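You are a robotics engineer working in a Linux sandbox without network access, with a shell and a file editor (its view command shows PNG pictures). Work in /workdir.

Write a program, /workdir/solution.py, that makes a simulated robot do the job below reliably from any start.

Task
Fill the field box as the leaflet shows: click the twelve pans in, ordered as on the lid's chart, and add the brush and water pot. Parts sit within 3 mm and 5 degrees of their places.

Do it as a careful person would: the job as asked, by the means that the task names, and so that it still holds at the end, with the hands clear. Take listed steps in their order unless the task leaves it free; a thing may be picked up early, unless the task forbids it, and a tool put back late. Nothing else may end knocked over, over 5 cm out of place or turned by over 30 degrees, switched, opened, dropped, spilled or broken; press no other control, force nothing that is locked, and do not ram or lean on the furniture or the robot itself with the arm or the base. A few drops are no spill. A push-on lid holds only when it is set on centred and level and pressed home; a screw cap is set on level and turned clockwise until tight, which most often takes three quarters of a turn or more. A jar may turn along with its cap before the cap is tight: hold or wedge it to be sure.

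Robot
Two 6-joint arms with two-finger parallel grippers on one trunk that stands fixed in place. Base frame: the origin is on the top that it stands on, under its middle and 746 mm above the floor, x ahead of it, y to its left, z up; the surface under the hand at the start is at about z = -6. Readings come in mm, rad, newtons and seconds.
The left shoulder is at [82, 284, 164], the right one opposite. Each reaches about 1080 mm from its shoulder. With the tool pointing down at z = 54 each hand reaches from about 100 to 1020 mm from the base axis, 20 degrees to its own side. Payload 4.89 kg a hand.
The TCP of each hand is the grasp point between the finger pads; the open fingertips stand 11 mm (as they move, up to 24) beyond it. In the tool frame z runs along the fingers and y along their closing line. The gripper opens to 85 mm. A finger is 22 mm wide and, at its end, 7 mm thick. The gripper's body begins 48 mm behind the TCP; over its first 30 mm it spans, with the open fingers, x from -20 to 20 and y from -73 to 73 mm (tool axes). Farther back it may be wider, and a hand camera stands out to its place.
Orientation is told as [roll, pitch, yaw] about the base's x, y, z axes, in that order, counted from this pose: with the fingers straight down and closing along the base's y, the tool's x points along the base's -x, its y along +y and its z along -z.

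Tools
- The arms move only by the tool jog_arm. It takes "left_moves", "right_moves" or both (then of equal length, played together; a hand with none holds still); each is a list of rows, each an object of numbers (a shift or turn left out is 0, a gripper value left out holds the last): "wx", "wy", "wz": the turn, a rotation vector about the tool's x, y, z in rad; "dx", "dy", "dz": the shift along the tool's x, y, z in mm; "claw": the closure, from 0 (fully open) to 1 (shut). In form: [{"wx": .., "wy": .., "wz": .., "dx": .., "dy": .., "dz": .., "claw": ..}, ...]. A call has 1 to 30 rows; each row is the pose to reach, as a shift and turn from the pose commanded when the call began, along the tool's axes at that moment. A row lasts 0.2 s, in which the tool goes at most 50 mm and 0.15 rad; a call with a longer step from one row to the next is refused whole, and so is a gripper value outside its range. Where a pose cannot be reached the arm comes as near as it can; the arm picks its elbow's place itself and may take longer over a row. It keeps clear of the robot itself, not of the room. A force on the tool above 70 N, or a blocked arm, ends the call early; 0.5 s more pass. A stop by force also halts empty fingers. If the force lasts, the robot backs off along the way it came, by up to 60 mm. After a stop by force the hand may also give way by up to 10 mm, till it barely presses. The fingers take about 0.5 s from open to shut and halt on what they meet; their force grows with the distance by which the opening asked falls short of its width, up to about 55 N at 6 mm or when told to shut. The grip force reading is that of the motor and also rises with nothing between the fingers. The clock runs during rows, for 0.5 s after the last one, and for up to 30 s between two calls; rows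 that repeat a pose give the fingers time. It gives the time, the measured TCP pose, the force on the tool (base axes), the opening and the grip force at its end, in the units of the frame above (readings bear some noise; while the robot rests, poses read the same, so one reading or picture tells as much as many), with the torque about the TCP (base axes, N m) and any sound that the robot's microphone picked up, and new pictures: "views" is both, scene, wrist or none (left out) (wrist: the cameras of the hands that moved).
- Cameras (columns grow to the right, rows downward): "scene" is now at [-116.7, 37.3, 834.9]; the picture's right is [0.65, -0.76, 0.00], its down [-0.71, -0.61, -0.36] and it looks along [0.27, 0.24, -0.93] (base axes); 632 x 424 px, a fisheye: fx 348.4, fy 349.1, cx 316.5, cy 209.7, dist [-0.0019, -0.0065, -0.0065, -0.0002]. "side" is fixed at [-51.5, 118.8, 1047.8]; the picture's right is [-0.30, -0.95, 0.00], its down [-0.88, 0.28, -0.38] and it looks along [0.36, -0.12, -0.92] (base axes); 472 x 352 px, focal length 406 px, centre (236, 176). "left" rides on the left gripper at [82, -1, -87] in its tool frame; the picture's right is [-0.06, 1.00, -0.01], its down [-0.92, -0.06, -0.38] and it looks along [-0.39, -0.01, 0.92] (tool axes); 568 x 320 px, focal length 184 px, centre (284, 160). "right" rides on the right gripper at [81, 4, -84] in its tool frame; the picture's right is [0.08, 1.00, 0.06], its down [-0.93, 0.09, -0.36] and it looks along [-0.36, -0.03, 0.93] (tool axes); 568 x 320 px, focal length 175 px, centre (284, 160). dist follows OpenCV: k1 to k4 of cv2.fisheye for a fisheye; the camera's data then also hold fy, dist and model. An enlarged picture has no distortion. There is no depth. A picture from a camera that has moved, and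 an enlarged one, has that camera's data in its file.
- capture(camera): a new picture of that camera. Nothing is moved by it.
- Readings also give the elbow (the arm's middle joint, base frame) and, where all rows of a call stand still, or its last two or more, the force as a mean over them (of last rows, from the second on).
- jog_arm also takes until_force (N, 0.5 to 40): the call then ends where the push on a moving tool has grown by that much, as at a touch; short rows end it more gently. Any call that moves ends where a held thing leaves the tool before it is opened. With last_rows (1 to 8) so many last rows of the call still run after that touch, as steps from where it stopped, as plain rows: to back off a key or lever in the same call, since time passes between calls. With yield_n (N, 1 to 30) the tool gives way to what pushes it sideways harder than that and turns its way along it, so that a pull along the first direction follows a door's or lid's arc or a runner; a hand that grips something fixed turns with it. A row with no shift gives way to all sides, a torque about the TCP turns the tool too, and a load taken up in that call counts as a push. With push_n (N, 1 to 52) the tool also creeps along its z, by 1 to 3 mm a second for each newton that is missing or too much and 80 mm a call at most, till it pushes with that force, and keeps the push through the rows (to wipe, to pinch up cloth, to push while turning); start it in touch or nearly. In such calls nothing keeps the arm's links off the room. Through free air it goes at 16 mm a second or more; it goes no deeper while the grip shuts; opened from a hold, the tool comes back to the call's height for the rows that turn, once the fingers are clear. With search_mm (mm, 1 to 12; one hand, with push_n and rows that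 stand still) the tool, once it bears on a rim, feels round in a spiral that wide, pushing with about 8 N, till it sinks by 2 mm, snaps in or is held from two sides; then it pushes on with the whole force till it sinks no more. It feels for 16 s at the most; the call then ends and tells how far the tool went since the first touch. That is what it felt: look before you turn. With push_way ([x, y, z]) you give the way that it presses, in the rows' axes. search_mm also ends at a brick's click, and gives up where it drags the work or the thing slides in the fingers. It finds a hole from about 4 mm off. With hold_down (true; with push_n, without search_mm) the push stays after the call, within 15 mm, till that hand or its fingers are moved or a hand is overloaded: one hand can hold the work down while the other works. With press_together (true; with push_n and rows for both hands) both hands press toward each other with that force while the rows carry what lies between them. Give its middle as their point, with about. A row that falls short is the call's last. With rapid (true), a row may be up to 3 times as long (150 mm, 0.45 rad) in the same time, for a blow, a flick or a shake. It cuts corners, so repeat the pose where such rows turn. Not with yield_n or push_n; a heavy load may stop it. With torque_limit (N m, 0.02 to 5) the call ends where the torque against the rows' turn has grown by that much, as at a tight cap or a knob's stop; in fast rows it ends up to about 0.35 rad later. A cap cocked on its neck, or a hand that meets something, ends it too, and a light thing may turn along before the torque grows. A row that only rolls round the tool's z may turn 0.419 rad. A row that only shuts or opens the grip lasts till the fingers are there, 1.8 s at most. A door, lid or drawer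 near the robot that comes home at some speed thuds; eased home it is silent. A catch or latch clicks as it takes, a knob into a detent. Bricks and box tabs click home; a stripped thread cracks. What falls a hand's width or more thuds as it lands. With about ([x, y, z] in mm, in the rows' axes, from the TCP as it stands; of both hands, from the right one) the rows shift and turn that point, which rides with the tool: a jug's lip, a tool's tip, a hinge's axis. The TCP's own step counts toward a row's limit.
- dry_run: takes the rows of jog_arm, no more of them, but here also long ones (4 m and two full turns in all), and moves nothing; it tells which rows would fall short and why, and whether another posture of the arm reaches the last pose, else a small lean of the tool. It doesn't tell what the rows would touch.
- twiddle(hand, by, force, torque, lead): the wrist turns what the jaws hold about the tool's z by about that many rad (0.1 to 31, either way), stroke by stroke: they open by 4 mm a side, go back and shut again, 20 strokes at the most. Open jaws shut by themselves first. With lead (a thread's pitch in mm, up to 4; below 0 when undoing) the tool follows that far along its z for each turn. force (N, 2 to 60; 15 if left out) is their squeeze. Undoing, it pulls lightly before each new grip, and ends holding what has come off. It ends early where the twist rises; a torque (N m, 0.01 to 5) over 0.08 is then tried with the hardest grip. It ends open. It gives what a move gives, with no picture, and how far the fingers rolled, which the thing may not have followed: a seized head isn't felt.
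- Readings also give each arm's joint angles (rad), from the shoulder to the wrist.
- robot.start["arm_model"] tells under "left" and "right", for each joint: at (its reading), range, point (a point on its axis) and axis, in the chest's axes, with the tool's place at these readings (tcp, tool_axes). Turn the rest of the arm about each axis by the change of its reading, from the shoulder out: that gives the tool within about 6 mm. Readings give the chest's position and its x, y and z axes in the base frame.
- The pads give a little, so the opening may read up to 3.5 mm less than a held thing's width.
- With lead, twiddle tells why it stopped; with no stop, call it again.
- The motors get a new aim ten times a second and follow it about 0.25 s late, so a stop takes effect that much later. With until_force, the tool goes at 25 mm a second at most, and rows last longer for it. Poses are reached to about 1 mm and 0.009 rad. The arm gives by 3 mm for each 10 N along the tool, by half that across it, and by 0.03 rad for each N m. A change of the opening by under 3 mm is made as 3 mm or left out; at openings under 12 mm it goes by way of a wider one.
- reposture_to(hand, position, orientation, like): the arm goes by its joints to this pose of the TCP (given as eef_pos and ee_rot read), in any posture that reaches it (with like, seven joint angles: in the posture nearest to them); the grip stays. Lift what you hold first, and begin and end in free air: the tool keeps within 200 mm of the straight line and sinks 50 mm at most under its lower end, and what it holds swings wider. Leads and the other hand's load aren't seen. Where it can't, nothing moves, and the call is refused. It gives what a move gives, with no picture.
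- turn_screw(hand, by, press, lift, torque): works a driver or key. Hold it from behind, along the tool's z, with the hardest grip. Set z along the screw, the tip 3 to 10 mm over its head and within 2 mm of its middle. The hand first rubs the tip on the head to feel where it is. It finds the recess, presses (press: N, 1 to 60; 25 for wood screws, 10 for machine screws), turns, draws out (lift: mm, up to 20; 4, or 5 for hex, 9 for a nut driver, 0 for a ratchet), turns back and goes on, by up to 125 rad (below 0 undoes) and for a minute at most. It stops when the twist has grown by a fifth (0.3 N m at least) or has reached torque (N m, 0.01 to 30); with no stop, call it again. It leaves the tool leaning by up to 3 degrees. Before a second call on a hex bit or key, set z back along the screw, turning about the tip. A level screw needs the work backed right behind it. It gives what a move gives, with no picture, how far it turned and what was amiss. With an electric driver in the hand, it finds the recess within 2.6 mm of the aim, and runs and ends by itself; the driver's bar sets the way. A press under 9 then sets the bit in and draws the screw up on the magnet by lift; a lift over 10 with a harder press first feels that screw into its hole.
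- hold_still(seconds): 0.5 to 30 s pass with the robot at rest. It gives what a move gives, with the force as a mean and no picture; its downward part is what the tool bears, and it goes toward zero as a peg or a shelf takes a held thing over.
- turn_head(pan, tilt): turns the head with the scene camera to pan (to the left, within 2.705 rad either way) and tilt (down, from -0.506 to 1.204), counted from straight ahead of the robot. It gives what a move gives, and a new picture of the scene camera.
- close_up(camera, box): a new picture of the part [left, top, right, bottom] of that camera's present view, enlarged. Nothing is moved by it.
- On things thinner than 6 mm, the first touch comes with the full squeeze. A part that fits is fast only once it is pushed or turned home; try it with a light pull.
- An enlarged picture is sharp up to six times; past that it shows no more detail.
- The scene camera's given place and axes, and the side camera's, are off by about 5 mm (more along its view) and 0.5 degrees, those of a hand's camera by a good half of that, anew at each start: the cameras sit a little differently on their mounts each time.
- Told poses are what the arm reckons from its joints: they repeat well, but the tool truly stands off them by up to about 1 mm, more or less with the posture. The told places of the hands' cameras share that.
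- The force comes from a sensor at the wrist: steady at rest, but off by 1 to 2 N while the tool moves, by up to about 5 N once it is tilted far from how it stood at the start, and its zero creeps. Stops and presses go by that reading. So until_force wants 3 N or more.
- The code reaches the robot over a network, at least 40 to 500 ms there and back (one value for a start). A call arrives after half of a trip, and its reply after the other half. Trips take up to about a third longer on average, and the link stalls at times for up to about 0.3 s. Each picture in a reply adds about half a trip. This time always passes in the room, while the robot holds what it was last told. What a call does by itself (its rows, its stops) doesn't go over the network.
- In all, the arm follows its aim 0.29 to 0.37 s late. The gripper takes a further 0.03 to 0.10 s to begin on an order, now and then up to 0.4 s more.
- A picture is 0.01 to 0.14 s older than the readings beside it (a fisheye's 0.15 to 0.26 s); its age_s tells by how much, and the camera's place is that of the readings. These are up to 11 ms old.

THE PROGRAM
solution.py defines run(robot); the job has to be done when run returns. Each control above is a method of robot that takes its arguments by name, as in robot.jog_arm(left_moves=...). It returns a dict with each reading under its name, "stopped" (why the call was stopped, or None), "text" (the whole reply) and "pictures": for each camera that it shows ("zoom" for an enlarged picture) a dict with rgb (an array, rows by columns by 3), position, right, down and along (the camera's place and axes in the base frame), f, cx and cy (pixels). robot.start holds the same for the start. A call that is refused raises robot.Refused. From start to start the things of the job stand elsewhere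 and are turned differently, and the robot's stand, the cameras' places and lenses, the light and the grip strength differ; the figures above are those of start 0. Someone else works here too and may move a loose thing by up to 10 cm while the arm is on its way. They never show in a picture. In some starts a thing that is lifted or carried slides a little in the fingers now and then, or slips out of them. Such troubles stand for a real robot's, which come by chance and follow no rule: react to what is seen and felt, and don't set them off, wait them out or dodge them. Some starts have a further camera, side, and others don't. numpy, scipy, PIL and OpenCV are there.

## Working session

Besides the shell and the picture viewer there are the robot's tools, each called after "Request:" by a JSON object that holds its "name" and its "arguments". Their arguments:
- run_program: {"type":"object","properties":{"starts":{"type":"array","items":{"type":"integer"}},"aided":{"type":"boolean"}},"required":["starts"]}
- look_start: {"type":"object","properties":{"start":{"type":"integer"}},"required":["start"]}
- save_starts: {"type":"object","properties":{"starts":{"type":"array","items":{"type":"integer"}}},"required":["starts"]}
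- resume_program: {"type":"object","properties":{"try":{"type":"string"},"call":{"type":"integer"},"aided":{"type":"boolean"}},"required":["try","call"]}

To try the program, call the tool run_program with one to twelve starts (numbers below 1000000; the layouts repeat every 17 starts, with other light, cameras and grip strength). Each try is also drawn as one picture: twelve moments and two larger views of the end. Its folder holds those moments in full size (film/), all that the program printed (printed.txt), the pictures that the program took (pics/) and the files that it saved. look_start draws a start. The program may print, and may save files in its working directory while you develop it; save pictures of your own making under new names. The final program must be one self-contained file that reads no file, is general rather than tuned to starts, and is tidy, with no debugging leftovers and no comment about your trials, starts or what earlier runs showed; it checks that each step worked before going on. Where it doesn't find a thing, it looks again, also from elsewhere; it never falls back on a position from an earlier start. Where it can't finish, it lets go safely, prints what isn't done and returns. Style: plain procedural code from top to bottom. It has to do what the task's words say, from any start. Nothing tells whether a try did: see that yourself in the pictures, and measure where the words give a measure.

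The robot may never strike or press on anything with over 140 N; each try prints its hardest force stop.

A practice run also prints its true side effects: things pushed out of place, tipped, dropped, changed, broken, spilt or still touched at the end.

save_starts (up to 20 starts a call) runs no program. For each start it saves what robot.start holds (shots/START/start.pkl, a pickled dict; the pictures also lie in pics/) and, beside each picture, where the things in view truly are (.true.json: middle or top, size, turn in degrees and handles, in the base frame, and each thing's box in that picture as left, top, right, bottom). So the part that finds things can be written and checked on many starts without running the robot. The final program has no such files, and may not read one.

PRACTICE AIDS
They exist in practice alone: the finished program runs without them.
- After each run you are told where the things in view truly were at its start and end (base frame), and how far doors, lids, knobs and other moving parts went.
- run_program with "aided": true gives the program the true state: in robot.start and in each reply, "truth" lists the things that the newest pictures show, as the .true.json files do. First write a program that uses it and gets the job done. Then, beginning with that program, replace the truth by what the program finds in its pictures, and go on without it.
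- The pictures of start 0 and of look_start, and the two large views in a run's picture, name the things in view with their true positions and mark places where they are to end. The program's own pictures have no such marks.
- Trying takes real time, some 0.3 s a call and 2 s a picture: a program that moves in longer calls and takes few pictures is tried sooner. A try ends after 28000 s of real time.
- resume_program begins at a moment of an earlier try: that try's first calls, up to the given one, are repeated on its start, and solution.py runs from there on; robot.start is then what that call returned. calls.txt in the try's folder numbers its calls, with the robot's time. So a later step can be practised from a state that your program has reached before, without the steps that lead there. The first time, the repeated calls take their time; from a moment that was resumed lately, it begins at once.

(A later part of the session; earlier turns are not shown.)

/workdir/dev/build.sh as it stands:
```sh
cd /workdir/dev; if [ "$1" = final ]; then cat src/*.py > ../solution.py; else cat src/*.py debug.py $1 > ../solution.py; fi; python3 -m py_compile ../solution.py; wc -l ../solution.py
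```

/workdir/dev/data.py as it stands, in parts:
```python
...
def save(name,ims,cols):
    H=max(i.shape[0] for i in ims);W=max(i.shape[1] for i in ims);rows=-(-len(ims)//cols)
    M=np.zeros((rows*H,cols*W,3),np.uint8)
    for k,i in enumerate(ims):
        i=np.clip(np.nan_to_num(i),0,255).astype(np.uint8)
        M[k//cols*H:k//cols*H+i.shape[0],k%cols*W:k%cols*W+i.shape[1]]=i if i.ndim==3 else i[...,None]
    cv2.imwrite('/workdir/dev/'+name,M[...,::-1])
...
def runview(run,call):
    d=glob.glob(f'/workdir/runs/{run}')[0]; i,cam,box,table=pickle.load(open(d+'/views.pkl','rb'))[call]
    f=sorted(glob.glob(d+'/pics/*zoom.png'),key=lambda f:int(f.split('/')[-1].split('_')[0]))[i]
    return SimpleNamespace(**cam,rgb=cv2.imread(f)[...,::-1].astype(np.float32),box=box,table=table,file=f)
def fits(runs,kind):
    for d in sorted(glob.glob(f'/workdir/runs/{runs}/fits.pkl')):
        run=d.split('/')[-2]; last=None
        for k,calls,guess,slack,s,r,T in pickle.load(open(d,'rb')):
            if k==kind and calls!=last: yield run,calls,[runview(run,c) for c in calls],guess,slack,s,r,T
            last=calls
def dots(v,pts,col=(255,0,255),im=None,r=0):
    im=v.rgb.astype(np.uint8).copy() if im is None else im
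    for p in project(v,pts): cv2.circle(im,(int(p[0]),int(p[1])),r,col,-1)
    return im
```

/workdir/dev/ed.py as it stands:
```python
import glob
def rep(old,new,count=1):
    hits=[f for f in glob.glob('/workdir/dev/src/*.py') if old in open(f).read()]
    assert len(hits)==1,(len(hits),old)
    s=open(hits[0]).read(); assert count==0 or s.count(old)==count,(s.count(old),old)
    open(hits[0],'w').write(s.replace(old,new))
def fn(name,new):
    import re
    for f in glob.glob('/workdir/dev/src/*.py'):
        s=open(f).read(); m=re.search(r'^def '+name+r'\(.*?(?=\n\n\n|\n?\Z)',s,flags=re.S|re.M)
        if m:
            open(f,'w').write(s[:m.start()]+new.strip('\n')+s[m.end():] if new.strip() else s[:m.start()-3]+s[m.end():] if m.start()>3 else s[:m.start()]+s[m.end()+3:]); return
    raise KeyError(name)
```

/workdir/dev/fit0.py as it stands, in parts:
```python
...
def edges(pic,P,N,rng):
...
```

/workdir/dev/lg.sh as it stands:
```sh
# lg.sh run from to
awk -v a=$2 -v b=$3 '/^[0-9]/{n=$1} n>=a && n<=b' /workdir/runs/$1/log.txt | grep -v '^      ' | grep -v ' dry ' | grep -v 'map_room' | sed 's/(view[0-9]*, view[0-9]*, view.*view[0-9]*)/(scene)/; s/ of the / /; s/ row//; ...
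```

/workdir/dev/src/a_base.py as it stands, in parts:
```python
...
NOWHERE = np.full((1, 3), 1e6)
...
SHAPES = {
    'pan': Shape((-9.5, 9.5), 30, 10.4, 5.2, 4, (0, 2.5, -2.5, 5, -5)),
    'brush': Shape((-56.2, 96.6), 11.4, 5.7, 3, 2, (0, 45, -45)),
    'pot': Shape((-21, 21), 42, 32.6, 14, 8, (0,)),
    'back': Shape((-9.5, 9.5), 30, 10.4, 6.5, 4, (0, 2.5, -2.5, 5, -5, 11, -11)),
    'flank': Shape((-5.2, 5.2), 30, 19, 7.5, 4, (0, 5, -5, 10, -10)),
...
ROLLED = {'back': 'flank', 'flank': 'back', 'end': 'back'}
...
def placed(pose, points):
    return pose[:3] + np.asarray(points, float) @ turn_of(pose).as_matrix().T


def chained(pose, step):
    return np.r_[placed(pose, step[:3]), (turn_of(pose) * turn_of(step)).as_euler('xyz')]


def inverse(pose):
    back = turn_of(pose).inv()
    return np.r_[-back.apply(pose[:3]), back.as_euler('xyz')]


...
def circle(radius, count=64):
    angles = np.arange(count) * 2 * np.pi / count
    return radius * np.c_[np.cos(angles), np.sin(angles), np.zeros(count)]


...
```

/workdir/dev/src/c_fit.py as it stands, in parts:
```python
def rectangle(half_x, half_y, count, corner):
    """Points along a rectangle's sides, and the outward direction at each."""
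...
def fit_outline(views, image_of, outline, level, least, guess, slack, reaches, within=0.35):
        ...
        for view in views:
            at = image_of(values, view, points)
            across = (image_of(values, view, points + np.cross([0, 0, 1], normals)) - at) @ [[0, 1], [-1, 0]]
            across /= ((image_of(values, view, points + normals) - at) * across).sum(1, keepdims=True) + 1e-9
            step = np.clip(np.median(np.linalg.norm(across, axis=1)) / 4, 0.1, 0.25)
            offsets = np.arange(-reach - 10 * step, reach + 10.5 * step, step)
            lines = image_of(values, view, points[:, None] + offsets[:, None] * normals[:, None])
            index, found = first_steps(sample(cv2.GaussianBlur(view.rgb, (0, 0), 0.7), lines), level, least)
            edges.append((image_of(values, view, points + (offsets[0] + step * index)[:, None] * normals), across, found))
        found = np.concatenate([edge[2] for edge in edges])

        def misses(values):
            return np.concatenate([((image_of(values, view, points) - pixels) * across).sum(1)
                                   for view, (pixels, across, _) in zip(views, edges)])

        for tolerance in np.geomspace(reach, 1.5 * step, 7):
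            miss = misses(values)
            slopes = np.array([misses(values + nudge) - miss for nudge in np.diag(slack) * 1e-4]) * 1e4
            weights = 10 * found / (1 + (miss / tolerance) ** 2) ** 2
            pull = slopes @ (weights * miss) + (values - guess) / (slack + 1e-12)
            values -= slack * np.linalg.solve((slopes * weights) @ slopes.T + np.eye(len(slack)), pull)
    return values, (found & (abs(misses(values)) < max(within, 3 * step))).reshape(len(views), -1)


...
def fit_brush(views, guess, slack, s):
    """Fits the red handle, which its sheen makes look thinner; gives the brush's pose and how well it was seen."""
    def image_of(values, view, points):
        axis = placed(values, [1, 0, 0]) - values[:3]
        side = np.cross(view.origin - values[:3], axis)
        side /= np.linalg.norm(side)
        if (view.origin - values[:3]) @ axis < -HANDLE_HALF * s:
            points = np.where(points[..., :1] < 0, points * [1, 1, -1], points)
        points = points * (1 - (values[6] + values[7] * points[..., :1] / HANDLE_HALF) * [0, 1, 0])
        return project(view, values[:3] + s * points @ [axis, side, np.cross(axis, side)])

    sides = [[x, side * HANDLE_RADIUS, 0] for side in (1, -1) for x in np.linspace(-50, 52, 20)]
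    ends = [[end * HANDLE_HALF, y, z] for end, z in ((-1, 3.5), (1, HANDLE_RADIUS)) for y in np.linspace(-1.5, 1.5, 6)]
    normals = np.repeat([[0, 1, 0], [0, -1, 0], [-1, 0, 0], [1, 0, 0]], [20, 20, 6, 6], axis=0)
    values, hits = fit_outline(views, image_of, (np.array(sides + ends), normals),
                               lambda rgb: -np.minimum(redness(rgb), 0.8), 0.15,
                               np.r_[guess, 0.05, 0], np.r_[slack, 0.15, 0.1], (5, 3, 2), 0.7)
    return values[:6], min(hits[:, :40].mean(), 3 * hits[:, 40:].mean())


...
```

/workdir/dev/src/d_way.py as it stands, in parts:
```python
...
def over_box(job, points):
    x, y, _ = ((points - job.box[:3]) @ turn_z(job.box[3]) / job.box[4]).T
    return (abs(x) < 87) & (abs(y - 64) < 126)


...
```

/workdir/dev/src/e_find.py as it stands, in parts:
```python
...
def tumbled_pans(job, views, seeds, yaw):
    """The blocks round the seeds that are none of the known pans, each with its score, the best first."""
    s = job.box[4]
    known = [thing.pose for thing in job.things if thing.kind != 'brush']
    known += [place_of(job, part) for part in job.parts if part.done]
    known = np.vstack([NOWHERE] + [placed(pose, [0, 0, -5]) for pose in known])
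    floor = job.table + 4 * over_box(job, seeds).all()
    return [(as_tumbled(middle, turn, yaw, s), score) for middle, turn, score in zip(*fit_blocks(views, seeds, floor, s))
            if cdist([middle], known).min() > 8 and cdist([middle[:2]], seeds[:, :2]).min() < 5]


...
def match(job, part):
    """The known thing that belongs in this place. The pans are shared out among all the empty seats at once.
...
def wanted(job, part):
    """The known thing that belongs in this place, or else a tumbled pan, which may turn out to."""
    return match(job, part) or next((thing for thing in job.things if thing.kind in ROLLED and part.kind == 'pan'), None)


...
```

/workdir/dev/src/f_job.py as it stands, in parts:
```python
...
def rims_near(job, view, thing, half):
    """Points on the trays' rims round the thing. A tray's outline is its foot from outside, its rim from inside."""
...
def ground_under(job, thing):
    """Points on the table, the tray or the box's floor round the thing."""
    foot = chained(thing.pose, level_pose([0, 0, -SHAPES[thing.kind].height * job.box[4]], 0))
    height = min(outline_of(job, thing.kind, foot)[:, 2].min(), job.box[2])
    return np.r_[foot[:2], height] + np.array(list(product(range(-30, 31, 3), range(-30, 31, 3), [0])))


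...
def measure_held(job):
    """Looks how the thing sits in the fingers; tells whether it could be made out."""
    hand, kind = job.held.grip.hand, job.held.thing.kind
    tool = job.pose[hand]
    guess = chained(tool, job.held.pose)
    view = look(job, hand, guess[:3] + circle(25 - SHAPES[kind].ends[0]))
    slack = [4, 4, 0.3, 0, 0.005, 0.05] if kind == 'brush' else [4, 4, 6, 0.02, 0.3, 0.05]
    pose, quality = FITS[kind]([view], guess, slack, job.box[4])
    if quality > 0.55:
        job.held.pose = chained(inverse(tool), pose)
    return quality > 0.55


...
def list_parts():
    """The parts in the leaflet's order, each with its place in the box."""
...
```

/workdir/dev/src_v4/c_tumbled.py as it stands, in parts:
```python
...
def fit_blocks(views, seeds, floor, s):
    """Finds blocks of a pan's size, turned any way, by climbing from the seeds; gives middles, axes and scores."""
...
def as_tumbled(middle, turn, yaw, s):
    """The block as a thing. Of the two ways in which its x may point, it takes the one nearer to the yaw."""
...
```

Request:
{"name": "resume_program", "arguments": {"try": "034_start11", "call": 443, "aided": true}}

```text
start 11: the program ran to its end; ended at 903 s after 186 calls; force stops 1, the hardest at 70 N; side effects: none; picture: runs/036_start11/film.png
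truly, at the start (base frame, mm): field box middle [296.0, -84.0, 1.0], turned -88.0 degrees; travel brush middle [280.0, 295.0, -3.0], turned 178.0 degrees; steel water pot middle [42.0, -159.0, 8.0], turned -167.0 degrees; primrose paint pan middle [345.0, -501.0, -4.0], turned 97.0 degrees; marigold paint pan middle [279.0, 147.0, 2.0], turned 1.0 degrees; vermilion paint pan middle [392.0, -286.0, 2.0], turned 156.0 degrees; magenta paint pan middle [384.0, -338.0, 2.0], turned 28.0 degrees; violet paint pan middle [291.0, -313.0, 2.0], turned -1.0 degrees; cobalt paint pan middle [347.0, -271.0, 2.0], turned 65.0 degrees; turquoise paint pan middle [212.0, 187.0, 2.0], turned 159.0 degrees; leaf green paint pan middle [342.0, 112.0, 2.0], turned 135.0 degrees; buff paint pan middle [440.0, -182.0, -4.0], turned 84.0 degrees; sepia paint pan middle [171.0, -181.0, -4.0], turned 90.0 degrees; slate paint pan middle [360.0, 213.0, 2.0], turned -107.0 degrees; lamp black paint pan middle [457.0, 81.0, -4.0], turned -170.0 degrees; field box leaflet middle [594.0, -100.0, 123.0], turned -93.0 degrees
truly, at the end (base frame, mm): field box middle [296.0, -84.0, 1.0], turned -88.0 degrees; travel brush middle [280.0, 295.0, -3.0], turned 178.0 degrees; steel water pot middle [42.0, -159.0, 8.0], turned -167.0 degrees; primrose paint pan middle [323.0, 2.0, 2.0], turned -88.0 degrees; marigold paint pan middle [324.0, -22.0, 2.0], turned -88.0 degrees; vermilion paint pan middle [325.0, -46.0, 2.0], turned 92.0 degrees; magenta paint pan middle [326.0, -69.0, 2.0], turned 92.0 degrees; violet paint pan middle [326.0, -93.0, 2.0], turned 92.0 degrees; cobalt paint pan middle [327.0, -116.0, 2.0], turned 92.0 degrees; turquoise paint pan middle [263.0, 0.0, 2.0], turned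 92.0 degrees; leaf green paint pan middle [263.0, -24.0, 2.0], turned 92.0 degrees; buff paint pan middle [264.0, -48.0, 2.0], turned 92.0 degrees; sepia paint pan middle [265.0, -71.0, 2.0], turned -88.0 degrees; slate paint pan middle [360.0, 213.0, 2.0], turned -107.0 degrees; lamp black paint pan middle [457.0, 81.0, -4.0], turned -170.0 degrees; field box lid middle [423.0, -54.0, -6.0], turned to 180.0 degrees (shut 0.0, open 180.0)
truly, parts that move: field box lid turns from 0 (shut) to 180 (open) degrees: 180 at the start, 180 to 180 on the way, 180 at the end
```

```bash
cd /workdir; sh dev/lg.sh 036_start11 0 200 170 | grep -v 'follow_box\|sight_box\| fit \|notice'
```

```text
13 find_box -> True [284.0 -56.0 0.0 -1.518 1.000] (15.4s)
28 jog left [296.2, -110.7, 19.5] [-0.1, -0.7, 1.0] 4.1 touch
28 lower left [296.5 -110.6 4.3 0 0 1.609] 0.70 -> 15.15 
32 calibrate left -> True [294.6 -58.6 -4.1 -1.533 1.001][2.4 2.7 -0.4 0.009 0.001 -0.007] (3.7s)
49 jog right [296.8, -110.5, 20.0] [-0.8, 0.5, 1.0] 3.5 touch
49 lower right [296.7 -110.4 5.6 0 0 1.602] 0.70 -> 14.40 
53 calibrate right -> True [295.0 -58.4 -3.6 -1.539 1.000][-0.3 2.4 2.3 0 -0.001 -0.001] (3.9s)
78 check (pan 1 back, pan 2 of the back row, pan 4 of the back row, pan 3 of the back row, pan 5 of the back row, pan 6 of the back row, pan 1 of the front row, pan 2 of 
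78 > fill_in pan 3 front
80 approach grip right w30 yaw 3.14 lean -0.7 slide 0 sp 10 rise 4 False 
96 blocks (scene) 245 (back[293.4 -32.1 8.0 -0.003 0.101 -0.168] ERR buff p [-0.1 -1.0 -0.1] -2 tilt 168, 0.25)
96 inspect back[293.4 -32.1 8.0 0 0 -0.168] ERR buff p [0.4 -1.1 -0.2] -2 tilt 168 (5.4s)
98 approach grip right w30 yaw 2.97 lean -0.7 slide 2.5 sp 10 rise 4 False 
100 lower right [297.1 -32.7 30.1 0 -0.700 2.974] 3 -> 0.54 
101 jog right [297.2, -32.9, 30.6] [-4.6, 0.5, 4.2] 30.0 
102 pick_up pan 3 front back[295.0 -29.0 8.0 0 0 0] ERR marigo [-29.0 -7.0 0.8] 88 tilt 0 -> True (6.4s)
102 width 30.0 30.01 23.0
102 > set_down pan 3 front
107 jog right [419.5, -203.6, 78.9] [-2.2, -0.6, 1.4] 25.9 STOP stopped in 16 (right hand): the held thing left the tool; the commanded pose is now the measured one
107 LOST back [419.5 -203.6 78.9 -0.002 -0.696 1.574] from [293.4 -32.1 8.0 0 0 -0.168] boxXY [149.2 119.5 82.5]
107 set_down pan 3 front -> None 
107 put_in pan 3 front -> False 
120 approach grip right w30 yaw 1.04 lean 0 slide 0 sp 10 rise 0 True 
126 inspect pan[469.2 -272.2 1.0 0 0 1.022]#9:0.08/0.25 ERR buff p [0.2 -0.2 -0.2] -0 tilt 0 
128 approach grip right w30 yaw 1.02 lean 0 slide 0 sp 4 rise 0 True 
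130 jog right [469.7, -272.7, 25.7] [-1.2, 1.1, 1.0] 34.3 touch
130 lower right [469.2 -272.2 19.6 0 0 1.022] 3 -> 6.07 
130 let_go width 34.3
132 pick_up pan 3 front pan[467.2 -269.9 4.3 0 0 1.042]#9:0.04/0.21 ERR buff p [-1.8 2.1 3.1] 1 tilt 0 -> False 
132 MISSED
134 approach grip right w19 yaw -0.55 lean 0 slide 2.5 sp 10 rise 0 False 
140 inspect pan[469.2 -272.7 1.2 0 0 1.031]#9:0.07/0.24 ERR buff p [0.2 -0.7 0.0] 0 tilt 0 
142 approach grip right w19 yaw -0.54 lean 0 slide 0 sp 10 rise 0 False 
144 lower right [469.2 -272.7 20.5 0 0 -0.540] 3 -> 0.26 
145 jog right [469.3, -272.3, 20.9] [-2.1, 0.4, 3.6] 19.2 
146 pick_up pan 3 front pan[469.2 -272.2 1.0 0 0 1.022]#9:0.08/0.25 ERR buff p [0.2 0.8 -54.2] -0 tilt 0 -> True 
146 width 19.2 19.00 29.1
146 > set_down pan 3 front
149 jog right [419.8, -199.6, 21.1] [-0.8, 1.1, 1.2] 19.2 touch
149 lower right [419.9 -199.6 14.5 0 0 0.006] 3 -> 6.60 
149 let_go width 19.2
151 set_down pan 3 front -> None 
151 put_in pan 3 front -> False 
153 approach grip right w30 yaw 1.57 lean 0 slide 0 sp 10 rise 0 True 
157 LEAFLET MOVED [594.0, -100.0, 123.0] [595.0, -100.0, 123.0]
159 inspect pan[419.4 -199.3 1.6 0 0 1.575]#9:0.07/0.23 ERR buff p [0.4 0.7 0.4] 0 tilt 0 
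161 approach grip right w30 yaw 1.58 lean 0 slide 0 sp 10 rise 0 True 
163 lower right [419.4 -199.3 20.2 0 0 1.575] 3 -> 0.30 
165 pick_up pan 3 front pan[419.9 -200.0 1.4 0 0 1.571]#9:0.07/0.24 ERR buff p [0.9 -1.0 -54.8] 0 tilt 1 -> True 
165 width 30.0 30.01 30.5
169 measure_held -> True [-0.8 -0.0 -17.8 0.003 -0.010 -0.005] 
171 jog right [264.1, -47.0, 42.0] [-0.8, 0.5, 0.4] 30.0 
172 jog right [264.4, -47.0, 28.0] [-0.5, 0.2, 0.4] 30.0 touch
172 lower right [264.4 -46.7 21.2 -0.003 0.010 1.607] 1.50 -> 6.78 
173 jog right [264.4, -46.8, 28.0] [-0.5, -2.3, 0.9] 30.0 
174 jog right [264.5, -47.0, 27.9] [-1.6, -1.4, 5.8] 30.0 
175 jog right [264.7, -47.0, 27.8] [-2.7, -2.0, 11.4] 30.0 
176 jog right [264.6, -47.0, 27.7] [-1.1, -3.2, 16.5] 30.0 
177 jog right [264.3, -47.6, 26.8] [-3.1, -2.9, 20.0] 30.0 SNAP 
178 jog right [264.3, -47.6, 26.8] [-0.6, 0.3, 0.8] 30.0 
178 press_home pan 3 front [264.4 -46.7 25.2 -0.003 0.010 1.607] -> True 
178 let_go width 30.0
180 put_in pan 3 front -> True 
184 check (pan 3 front) -> None [True_] 
184 fill_in pan 3 front -> None 
```

```bash
cd /workdir; for r in 034_start14 033_start5 034_start12; do echo $r; n=$(grep -n '> fill_in  brush' runs/$r/log.txt | head -1 | cut -d: -f2 | cut -d' ' -f1); sh dev/lg.sh $r $n 2000 150 | grep 'approach\|inspect\|LOST\|> \|held' | awk '/water pot/{exit} {print}' | head -32; done
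```

```text
034_start14
588 check (pan 6 front) -> None [True_] 
588 fill_in pan 6 front -> None 
588 > fill_in brush
596 approach grip right w12 yaw 2.57 lean 0 slide 0 sp 10 True 
602 inspect None 
602 pick_up brush brush[216.6 242.3 6.0 0 0 5.707] ERR travel [54.4 -33.3 -11.0] -180 tilt 0 -> False 
631 approach grip left w12 yaw -0.58 lean 0.7 slide 0 sp 10 False 
637 inspect brush[197.0 252.1 16.1 0 -0.005 2.564] ERR travel [-0.7 -0.4 -0.8] -0 tilt 0 
674 approach grip left w12 yaw -0.58 lean 0.35 slide 0 sp 10 False 
676 lower left [200.4 249.9 39.2 0 0.355 -0.578] 3 -> -0.33 
678 pick_up brush brush[179.5 263.7 6.0 0 0 2.566] ERR travel [-18.3 12.3 -67.0] 0 tilt 1 -> True 
678 > set_down brush
681 lower left [324.1 180.1 20.3 0.003 0.344 0.002] 3 -> 11.24 
683 set_down brush -> None 
683 put_in brush -> False 
685 approach grip left w12 yaw 0.00 lean 0 slide 0 sp 10 True 
691 inspect brush[320.8 179.9 9.0 0 -0.006 3.142] ERR travel [-0.4 -0.1 0.1] 0 tilt 0 
693 approach grip left w12 yaw 0.00 lean 0.35 slide 45 sp 10 False 
695 lower left [369.9 179.9 31.8 -0 0.356 0] 3 -> -0.03 
697 pick_up brush brush[320.1 179.8 8.2 0 0 3.142] ERR travel [-1.1 -0.2 -55.8] 0 tilt 0 -> True 
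697 > set_down brush
703 lower left [368.9 179.9 20.3 -0.002 0.346 0.002] 3 -> 11.34 
705 set_down brush -> None 
705 put_in brush -> False 
707 approach grip left w12 yaw 0.00 lean 0 slide 0 sp 10 True 
713 inspect brush[321.0 178.9 8.7 0 -0.002 3.144] ERR travel [-0.2 -0.2 -0.3] 0 tilt 0 
715 approach grip left w12 yaw 0.00 lean 0.35 slide 0 sp 10 False 
717 lower left [324.9 178.9 31.8 0 0.352 0.003] 3 -> 0.87 
719 pick_up brush brush[320.6 178.9 8.1 0 0 3.142] ERR travel [-0.6 -0.1 -54.9] 0 tilt 0 -> True 
719 > set_down brush
723 lower left [276.2 180.2 20.8 -0 0.351 -3.133] 3 -> 11.64 
725 set_down brush -> None 
033_start5
664 check (pan 6 front) -> None [True_] 
664 fill_in pan 6 front -> None 
664 > fill_in brush
674 follow_box (scene) -> True [245.9 136.1 -2.6 -1.477 1.028] 
765 approach grip left w12 yaw 3.04 lean -0.7 slide -45 sp 10 False 
771 inspect brush[135.1 328.0 12.9 0 0.114 6.227] ERR travel [0.7 0.8 0.5] -0 tilt 7 
848 approach grip left w12 yaw -0.06 lean 0.7 slide 45 sp 10 False 
850 lower left [188.9 325.0 28.9 -0 0.814 -0.056] 3 -> -0.34 
852 pick_up brush brush[120.6 330.4 0.5 0 0 6.178] ERR travel [-15.7 3.2 -53.5] -5 tilt 22 -> True 
852 > set_down brush
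855 lower left [331.3 -100.0 13.8 -0.009 0.700 -0.006] 3 -> 12.32 
857 set_down brush -> None 
857 put_in brush -> False 
861 approach grip right w12 yaw 0.00 lean 0 slide 0 sp 10 True 
867 inspect brush[279.5 -100.0 3.9 0 -0.006 -0.002] ERR travel [0.3 -0.1 0.0] -0 tilt 0 
869 approach grip right w12 yaw -0.00 lean 0 slide 45 sp 10 False 
871 lower right [324.4 -100.1 25.7 -0 -0.006 -0.002] 3 -> -0.00 
873 pick_up brush brush[280.2 -99.7 3.9 0 0 0] ERR travel [1.0 1.3 -55.1] 0 tilt 1 -> True 
873 > set_down brush
876 lower right [299.8 -115.2 13.1 0 -0.001 1.575] 3 -> 12.74 
878 set_down brush -> None 
878 put_in brush -> False 
880 approach grip right w12 yaw 1.57 lean 0 slide 0 sp 10 True 
886 inspect brush[300.0 -159.9 4.5 0 0 1.579] ERR travel [-0.1 0.9 0.5] 0 tilt 0 
888 approach grip right w12 yaw 1.58 lean 0 slide 45 sp 10 False 
890 lower right [299.7 -114.9 26.1 -0 0 1.579] 3 -> -0.57 
892 pick_up brush brush[300.2 -159.9 4.2 0 0 1.571] ERR travel [1.2 -0.2 -55.8] 0 tilt 1 -> True 
892 > set_down brush
895 lower right [274.8 -120.1 12.9 0.002 0.007 -3.140] 3 -> 12.81 
897 set_down brush -> None 
897 put_in brush -> False 
899 approach grip right w12 yaw 3.14 lean 0 slide 0 sp 10 True 
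034_start12
826 check (pan 6 front) -> None [True_] 
826 fill_in pan 6 front -> None 
826 > fill_in brush
839 approach grip left w11 yaw 1.20 lean 0 slide 0 sp 10 True 
845 inspect brush[327.7 248.4 5.5 0 -0.035 1.250] ERR travel [-0.3 0.7 0.2] 1 tilt 3 
847 approach grip left w11 yaw 1.25 lean 0 slide 0 sp 10 True 
849 lower left [329.9 255.3 27.6 -0 -0.035 1.250] 3 -> -0.17 
851 pick_up brush brush[329.8 252.4 -0.4 0 0 1.204] ERR travel [3.8 3.4 -61.4] -3 tilt 2 -> True 
855 sight_box left -0.00 83.84 -> view855 [247.4 -8.3 -3.5 -1.435 0.955] 
856 measure_held -> False [-8.1 0.5 -21.7 0.007 0.002 0.002] 
856 > set_down brush
859 lower left [268.0 159.6 11.8 -0.007 -0.002 -0.002] 3 -> 14.72 
861 set_down brush -> None 
861 put_in brush -> False 
863 approach grip left w11 yaw 0.00 lean 0 slide 0 sp 10 True 
869 inspect brush[259.8 161.5 2.4 0 -0.008 0.010] ERR travel [0.1 -0.3 -0.4] 1 tilt 26 
871 approach grip left w11 yaw 0.01 lean 0 slide 45 sp 10 False 
873 lower left [304.6 161.9 24.5 0 -0.008 0.010] 3 -> 0.26 
875 pick_up brush brush[260.4 159.6 4.8 0 0 0] ERR travel [1.6 -3.4 -52.2] 0 tilt 26 -> True 
875 > set_down brush
879 lower left [254.5 159.8 12.2 -0.004 0.003 -3.139] 3 -> 12.59 
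881 set_down brush -> None 
881 put_in brush -> False 
883 approach grip left w11 yaw 3.14 lean 0 slide 0 sp 10 True 
889 inspect brush[299.3 159.5 2.0 0 0.003 3.152] ERR travel [-1.0 -0.7 -1.1] 1 tilt 26 
891 approach grip left w11 yaw -3.13 lean 0 slide 45 sp 10 False 
893 lower left [254.2 159.0 23.6 0 0.003 -3.131] 3 -> -0.23 
895 pick_up brush brush[300.5 159.5 2.9 0 0 3.142] ERR travel [0.2 0.5 -54.1] 0 tilt 25 -> True 
895 > set_down brush
897 jog left [299.8, 193.1, 78.0] [-0.5, -0.6, -0.3] 6.9 STOP stopped in 10 (left hand): the held thing left the tool; the commanded pose is now the m
897 LOST brush [299.8 193.1 78.0 0.004 0 -1.998] from [299.3 159.5 2.0 0 0.003 3.152] boxXY [-192.4 79.2 81.5]
897 set_down brush -> None 
```

```bash
cd /workdir/dev; cat > t3.py <<'E'
from data import *
ims=[]
for run,c,pose in (('034_start14',691,[320.8,179.9,9.0,0,-0.006,3.142]),('033_start5',867,[279.5,-100,3.9,0,-0.006,-0.002]),('033_start5',886,[300,-159.9,4.5,0,0,1.579]),('034_start12',869,[259.8,161.5,2.4,0,-0.008,0.010])):
    v=runview(run,c)
    th=SimpleNamespace(kind='brush',pose=np.array(pose))
    job=SimpleNamespace(box=v.box,table=v.table,things=[th],parts=list_parts(),leaflet=NOWHERE)
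    r=rims_near(job,v,th,85)
    print(run,v.table,len(r),ground_under(job,th)[0])
    ims.append(dots(v,r,(0,255,0)))
save('a.png',ims,2)
E
python3 t3.py
```

```text
034_start14 -3.0456345487951113 432 [290.76 149.9    2.55]
033_start5 -8.460610099089042 750 [ 249.54 -130.     -2.58]
033_start5 -8.460610099089042 410 [ 270.   -189.9    -2.58]
034_start12 -9.37736181643473 1124 [229.84 131.5   -3.55]
```

View /workdir/dev/a.png

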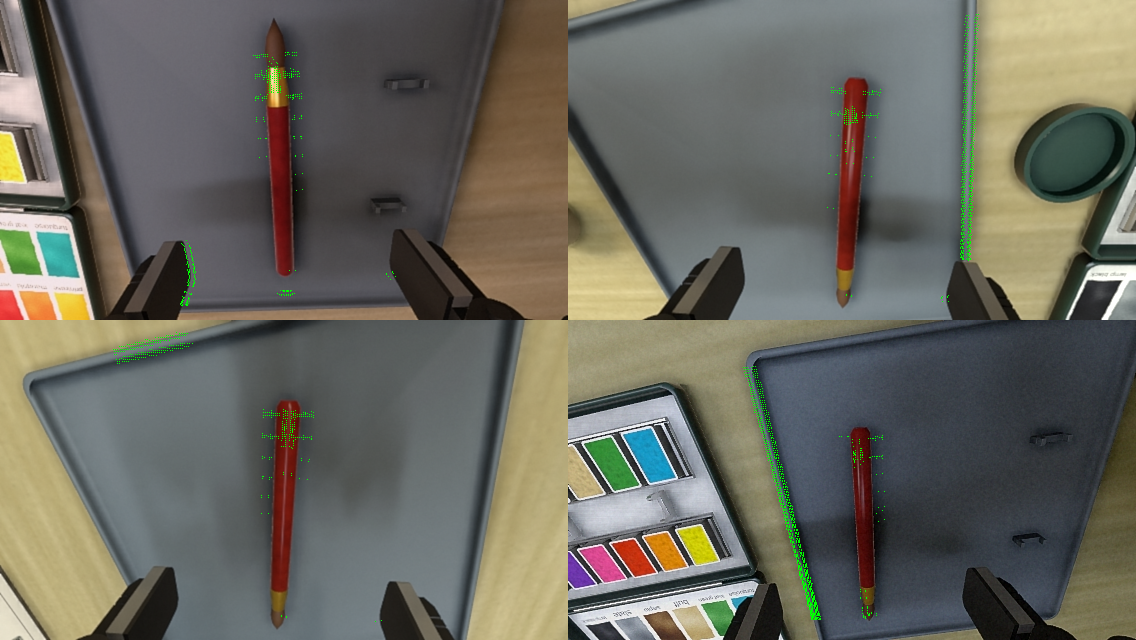

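```bash
cd /workdir/dev; cat > e.py <<'E'
from ed import *
fn('outline_of','''
def outline_of(job, kind, pose):
    (back, front), width = SHAPES[kind].ends, SHAPES[kind].width
    count = 60 if kind == 'brush' else 16
    points = circle(front) if kind == 'pot' else rectangle((front - back) / 2, width / 2, count, 0)[0]
    return placed(pose, job.box[4] * (points + [(front + back) / 2, 0, 0]))
''')
E
python3 e.py; python3 t3.py; cat > t4.py <<'E'
from data import *
ims=[]
for run,calls,views,guess,slack,s,r,T in fits('03[234]*','brush'):
    if slack[2]<1:
        print(run,calls,slack[2],round(r[1],2))
        if r[1]<0.9:
            v=views[0]
            ims.append(dots(v,placed(r[0],s*np.array([[-56.2,0,3.5],[-56.2,0,-3.5],[56.2,0,5.5]])),(0,255,0),r=1))
save('a.png',ims,2)
E
python3 t4.py
```

```text
034_start14 -3.0456345487951113 254 [290.76 149.9    2.55]
033_start5 -8.460610099089042 642 [ 249.54 -130.     -2.58]
033_start5 -8.460610099089042 266 [ 270.   -189.9    -2.58]
034_start12 -9.37736181643473 1068 [229.84 131.5   -3.55]
032_start1 [895] 0.3 0.8
032_start1 [906] 0.5 1.0
032_start1 [1199] 0.5 1.0
033_start10 [683] 0.3 0.98
033_start10 [693] 0.5 0.98
033_start10 [742] 0.5 1.0
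033_start3 [839] 0.3 0.92
033_start3 [849] 0.5 1.0
033_start3 [995] 0.5 1.0
033_start4 [582] 0.3 0.65
033_start4 [593] 0.5 1.0
033_start4 [640] 0.5 1.0
033_start5 [954] 0.3 1.0
033_start5 [966] 0.5 1.0
033_start5 [1014] 0.5 1.0
033_start7 [526] 0.3 0.85
033_start7 [537] 0.5 1.0
033_start7 [588] 0.5 1.0
033_start8 [947] 0.3 0.7
033_start8 [958] 0.5 0.98
033_start8 [1007] 0.5 1.0
034_start12 [856] 0.3 0.0
034_start12 [925] 0.3 0.78
034_start12 [936] 0.5 1.0
034_start12 [1078] 0.5 1.0
034_start13 [642] 0.3 0.95
034_start13 [652] 0.5 1.0
034_start13 [799] 0.5 1.0
034_start14 [846] 0.3 1.0
034_start14 [857] 0.5 1.0
034_start14 [905] 0.5 1.0
034_start15 [655] 0.3 1.0
034_start15 [665] 0.5 1.0
034_start15 [715] 0.5 1.0
034_start16 [600] 0.3 0.85
034_start16 [611] 0.5 1.0
034_start16 [660] 0.5 1.0
```

View /workdir/dev/a.png

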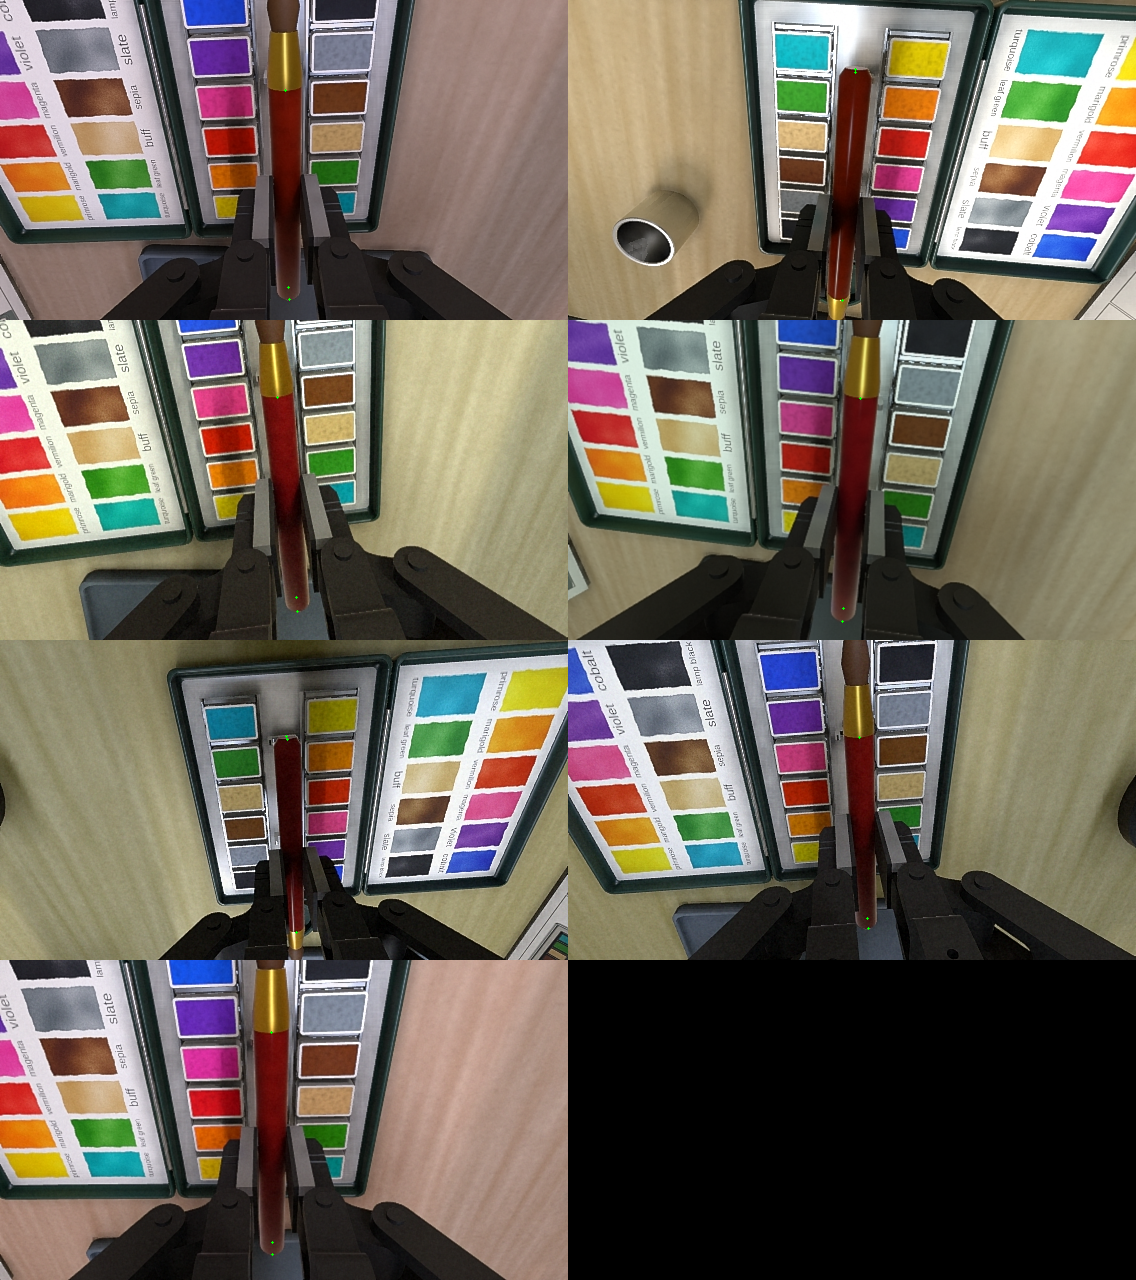

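```bash
cd /workdir/dev; cat > e.py <<'E'
from ed import *
rep("""    return values, (found & (abs(misses(values)) < max(within, 3 * step))).reshape(len(views), -1)
""","""    return values, np.where(found, abs(misses(values)), np.inf).reshape(len(views), -1) < np.maximum(within, 3 * step)
""")
rep("""np.r_[slack, 0.15, 0.1], (5, 3, 2), 0.7)""","""np.r_[slack, 0.15, 0.1], (5, 3, 2), abs(normals) @ [1.5, 0.7, 0])""")
rep("""    if quality > 0.55:
        job.held.pose = chained(inverse(tool), pose)
    return quality > 0.55
""","""    if quality < (0.45 if kind == 'brush' else 0.55):
        return False
    job.held.pose = chained(inverse(tool), pose)
    return True
""")
E
python3 e.py; cat > t4.py <<'E'
from data import *
for run,calls,views,guess,slack,s,r,T in fits('03[234]*','brush'):
    if slack[2]<.4:
        n=fit_brush(views,guess,slack,s); print(run,calls,round(r[1],2),round(n[1],2),chained(inverse(guess),n[0]))
E
python3 t4.py; python3 lint.py; cd ..; sh dev/lg.sh 034_start15 680 700 220
```

```text
032_start1 [895] 0.8 0.8 [ 0.24 -0.83  0.   -0.   -0.   -0.  ]
033_start10 [683] 0.98 0.98 [-0.42  0.54  0.42  0.   -0.01 -0.  ]
033_start3 [839] 0.92 0.92 [ 0.29  0.33  0.14 -0.   -0.   -0.  ]
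033_start4 [582] 0.65 0.65 [ 0.25  0.3  -0.41  0.    0.01  0.02]
033_start5 [954] 1.0 1.0 [ 1.4   0.43 -0.27  0.    0.    0.  ]
033_start7 [526] 0.85 0.85 [ 0.18 -0.06  0.11  0.    0.   -0.01]
033_start8 [947] 0.7 0.7 [-0.77 -0.31  0.31 -0.    0.01  0.01]
034_start12 [856] 0.0 0.92 [-0.7  -0.54 -0.32  0.    0.01  0.02]
034_start12 [925] 0.78 0.78 [ 0.4  -0.75 -0.11  0.   -0.    0.02]
034_start13 [642] 0.95 0.95 [ 1.94  0.72 -0.01  0.    0.    0.  ]
034_start14 [846] 1.0 1.0 [ 0.43  1.28 -0.01 -0.    0.   -0.02]
034_start15 [655] 1.0 1.0 [ 0.57 -0.22  0.03  0.   -0.    0.  ]
034_start16 [600] 0.85 0.85 [ 0.56 -0.16 -0.15 -0.   -0.    0.  ]
long lines: [405, 833, 875]
681 pick_up water pot pot[438.0 -139.0 26.1 0 0 0] ERR steel [-3.0 0.0 -51.2] 40 tilt 0 -> True 
681 width 40.8 41.07 21.3
684 sight_box right 3.14 89.90 -> view684 [294.4 79.4 -4.2 -1.594 0.976] 
685 fit pot (view685) moved [-0.4 -0.0 -0.4 0.011 -0.001 -0] q 0.66 ERR steel [-0.4 -1.2 1.4] 39 tilt 0
685 measure_held -> True [-0.8 -0.3 -9.4 0.004 -0.003 0] 
687 jog right [291.3, -31.8, 52.2] [0.9, -0.1, -0.4] 40.8 
688 jog right [292.5, -30.9, 50.1] [0.8, -0.5, -0.4] 40.8 
689 jog right [292.0, -31.8, 43.5] [0.7, -1.3, -0.4] 40.8 touch
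689 lower right [291.6 -31.7 32.0 -0.004 0.003 1.548] 1.50 -> 11.50 
690 SEARCH time: 1023.0 left_eef_pos: [472.1, 280.0, 449.6] left_ee_rot: [-0.001, 0.005, -0.002] left_wrist_force: [-0.2, -1.2, -0.8] left_mean force: [-0.11, -1.08, -0.78] left_ft_torque: [0.1, -0.01, 0.0] left_width: 8
690 jog right [291.2, -33.1, 37.7] [0.9, -0.5, 0.8] 40.8 STOP stopped in 4 (right hand): it sank and bears again, or is held from two sides; the commanded pose is now the measured one
691 jog right [291.1, -33.1, 37.7] [0.9, -0.8, 0.5] 40.8 
691 press_home water pot [291.6 -31.7 36.0 -0.004 0.003 1.548] -> True 
691 let_go width 40.8
693 put_in water pot -> True 
696 sight_box right 3.14 100 85 -> view696 [294.6 79.3 -4.2 -1.594 0.976] 
699 fit pot (view699) moved [-0.4 -0.8 0.2 0 0 0] q 0.80 ERR steel [-0.8 -0.2 -0.4] -140 tilt 0
699 check (water pot) -> None [True_] 
699 fill_in water pot -> None 
```

```bash
cd /workdir/dev; awk 'length>120{print FILENAME": "$0}' src/*.py; cat > e.py <<'E'
from ed import *
rep("""            edges.append((image_of(values, view, points + (offsets[0] + step * index)[:, None] * normals), across, found))
""","""            on_edge = points + (offsets[0] + step * index)[:, None] * normals
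            edges.append((image_of(values, view, on_edge), across, found))
""")
rep("""    floor = job.table + 4 * over_box(job, seeds).all()
    return [(as_tumbled(middle, turn, yaw, s), score) for middle, turn, score in zip(*fit_blocks(views, seeds, floor, s))
""","""    blocks = fit_blocks(views, seeds, job.table + 4 * over_box(job, seeds).all(), s)
    return [(as_tumbled(middle, turn, yaw, s), score) for middle, turn, score in zip(*blocks)
""")
rep("""    return match(job, part) or next((thing for thing in job.things if thing.kind in ROLLED and part.kind == 'pan'), None)
""","""    tumbled = (thing for thing in job.things if thing.kind in ROLLED and part.kind == 'pan')
    return match(job, part) or next(tumbled, None)
""")
E
python3 e.py; python3 lint.py; sh build.sh; rm -rf src_v5; cp -r src src_v5; df -h /workdir | tail -1; du -sh ../runs
```

```text
src/c_fit.py:             edges.append((image_of(values, view, points + (offsets[0] + step * index)[:, None] * normals), across, found))
src/e_find.py:     return [(as_tumbled(middle, turn, yaw, s), score) for middle, turn, score in zip(*fit_blocks(views, seeds, floor, s))
src/e_find.py:     return match(job, part) or next((thing for thing in job.things if thing.kind in ROLLED and part.kind == 'pan'), None)
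long lines: []
1486 ../solution.py
/dev/vda        252G  4.5G   77G   6% /
2.9G	../runs
```

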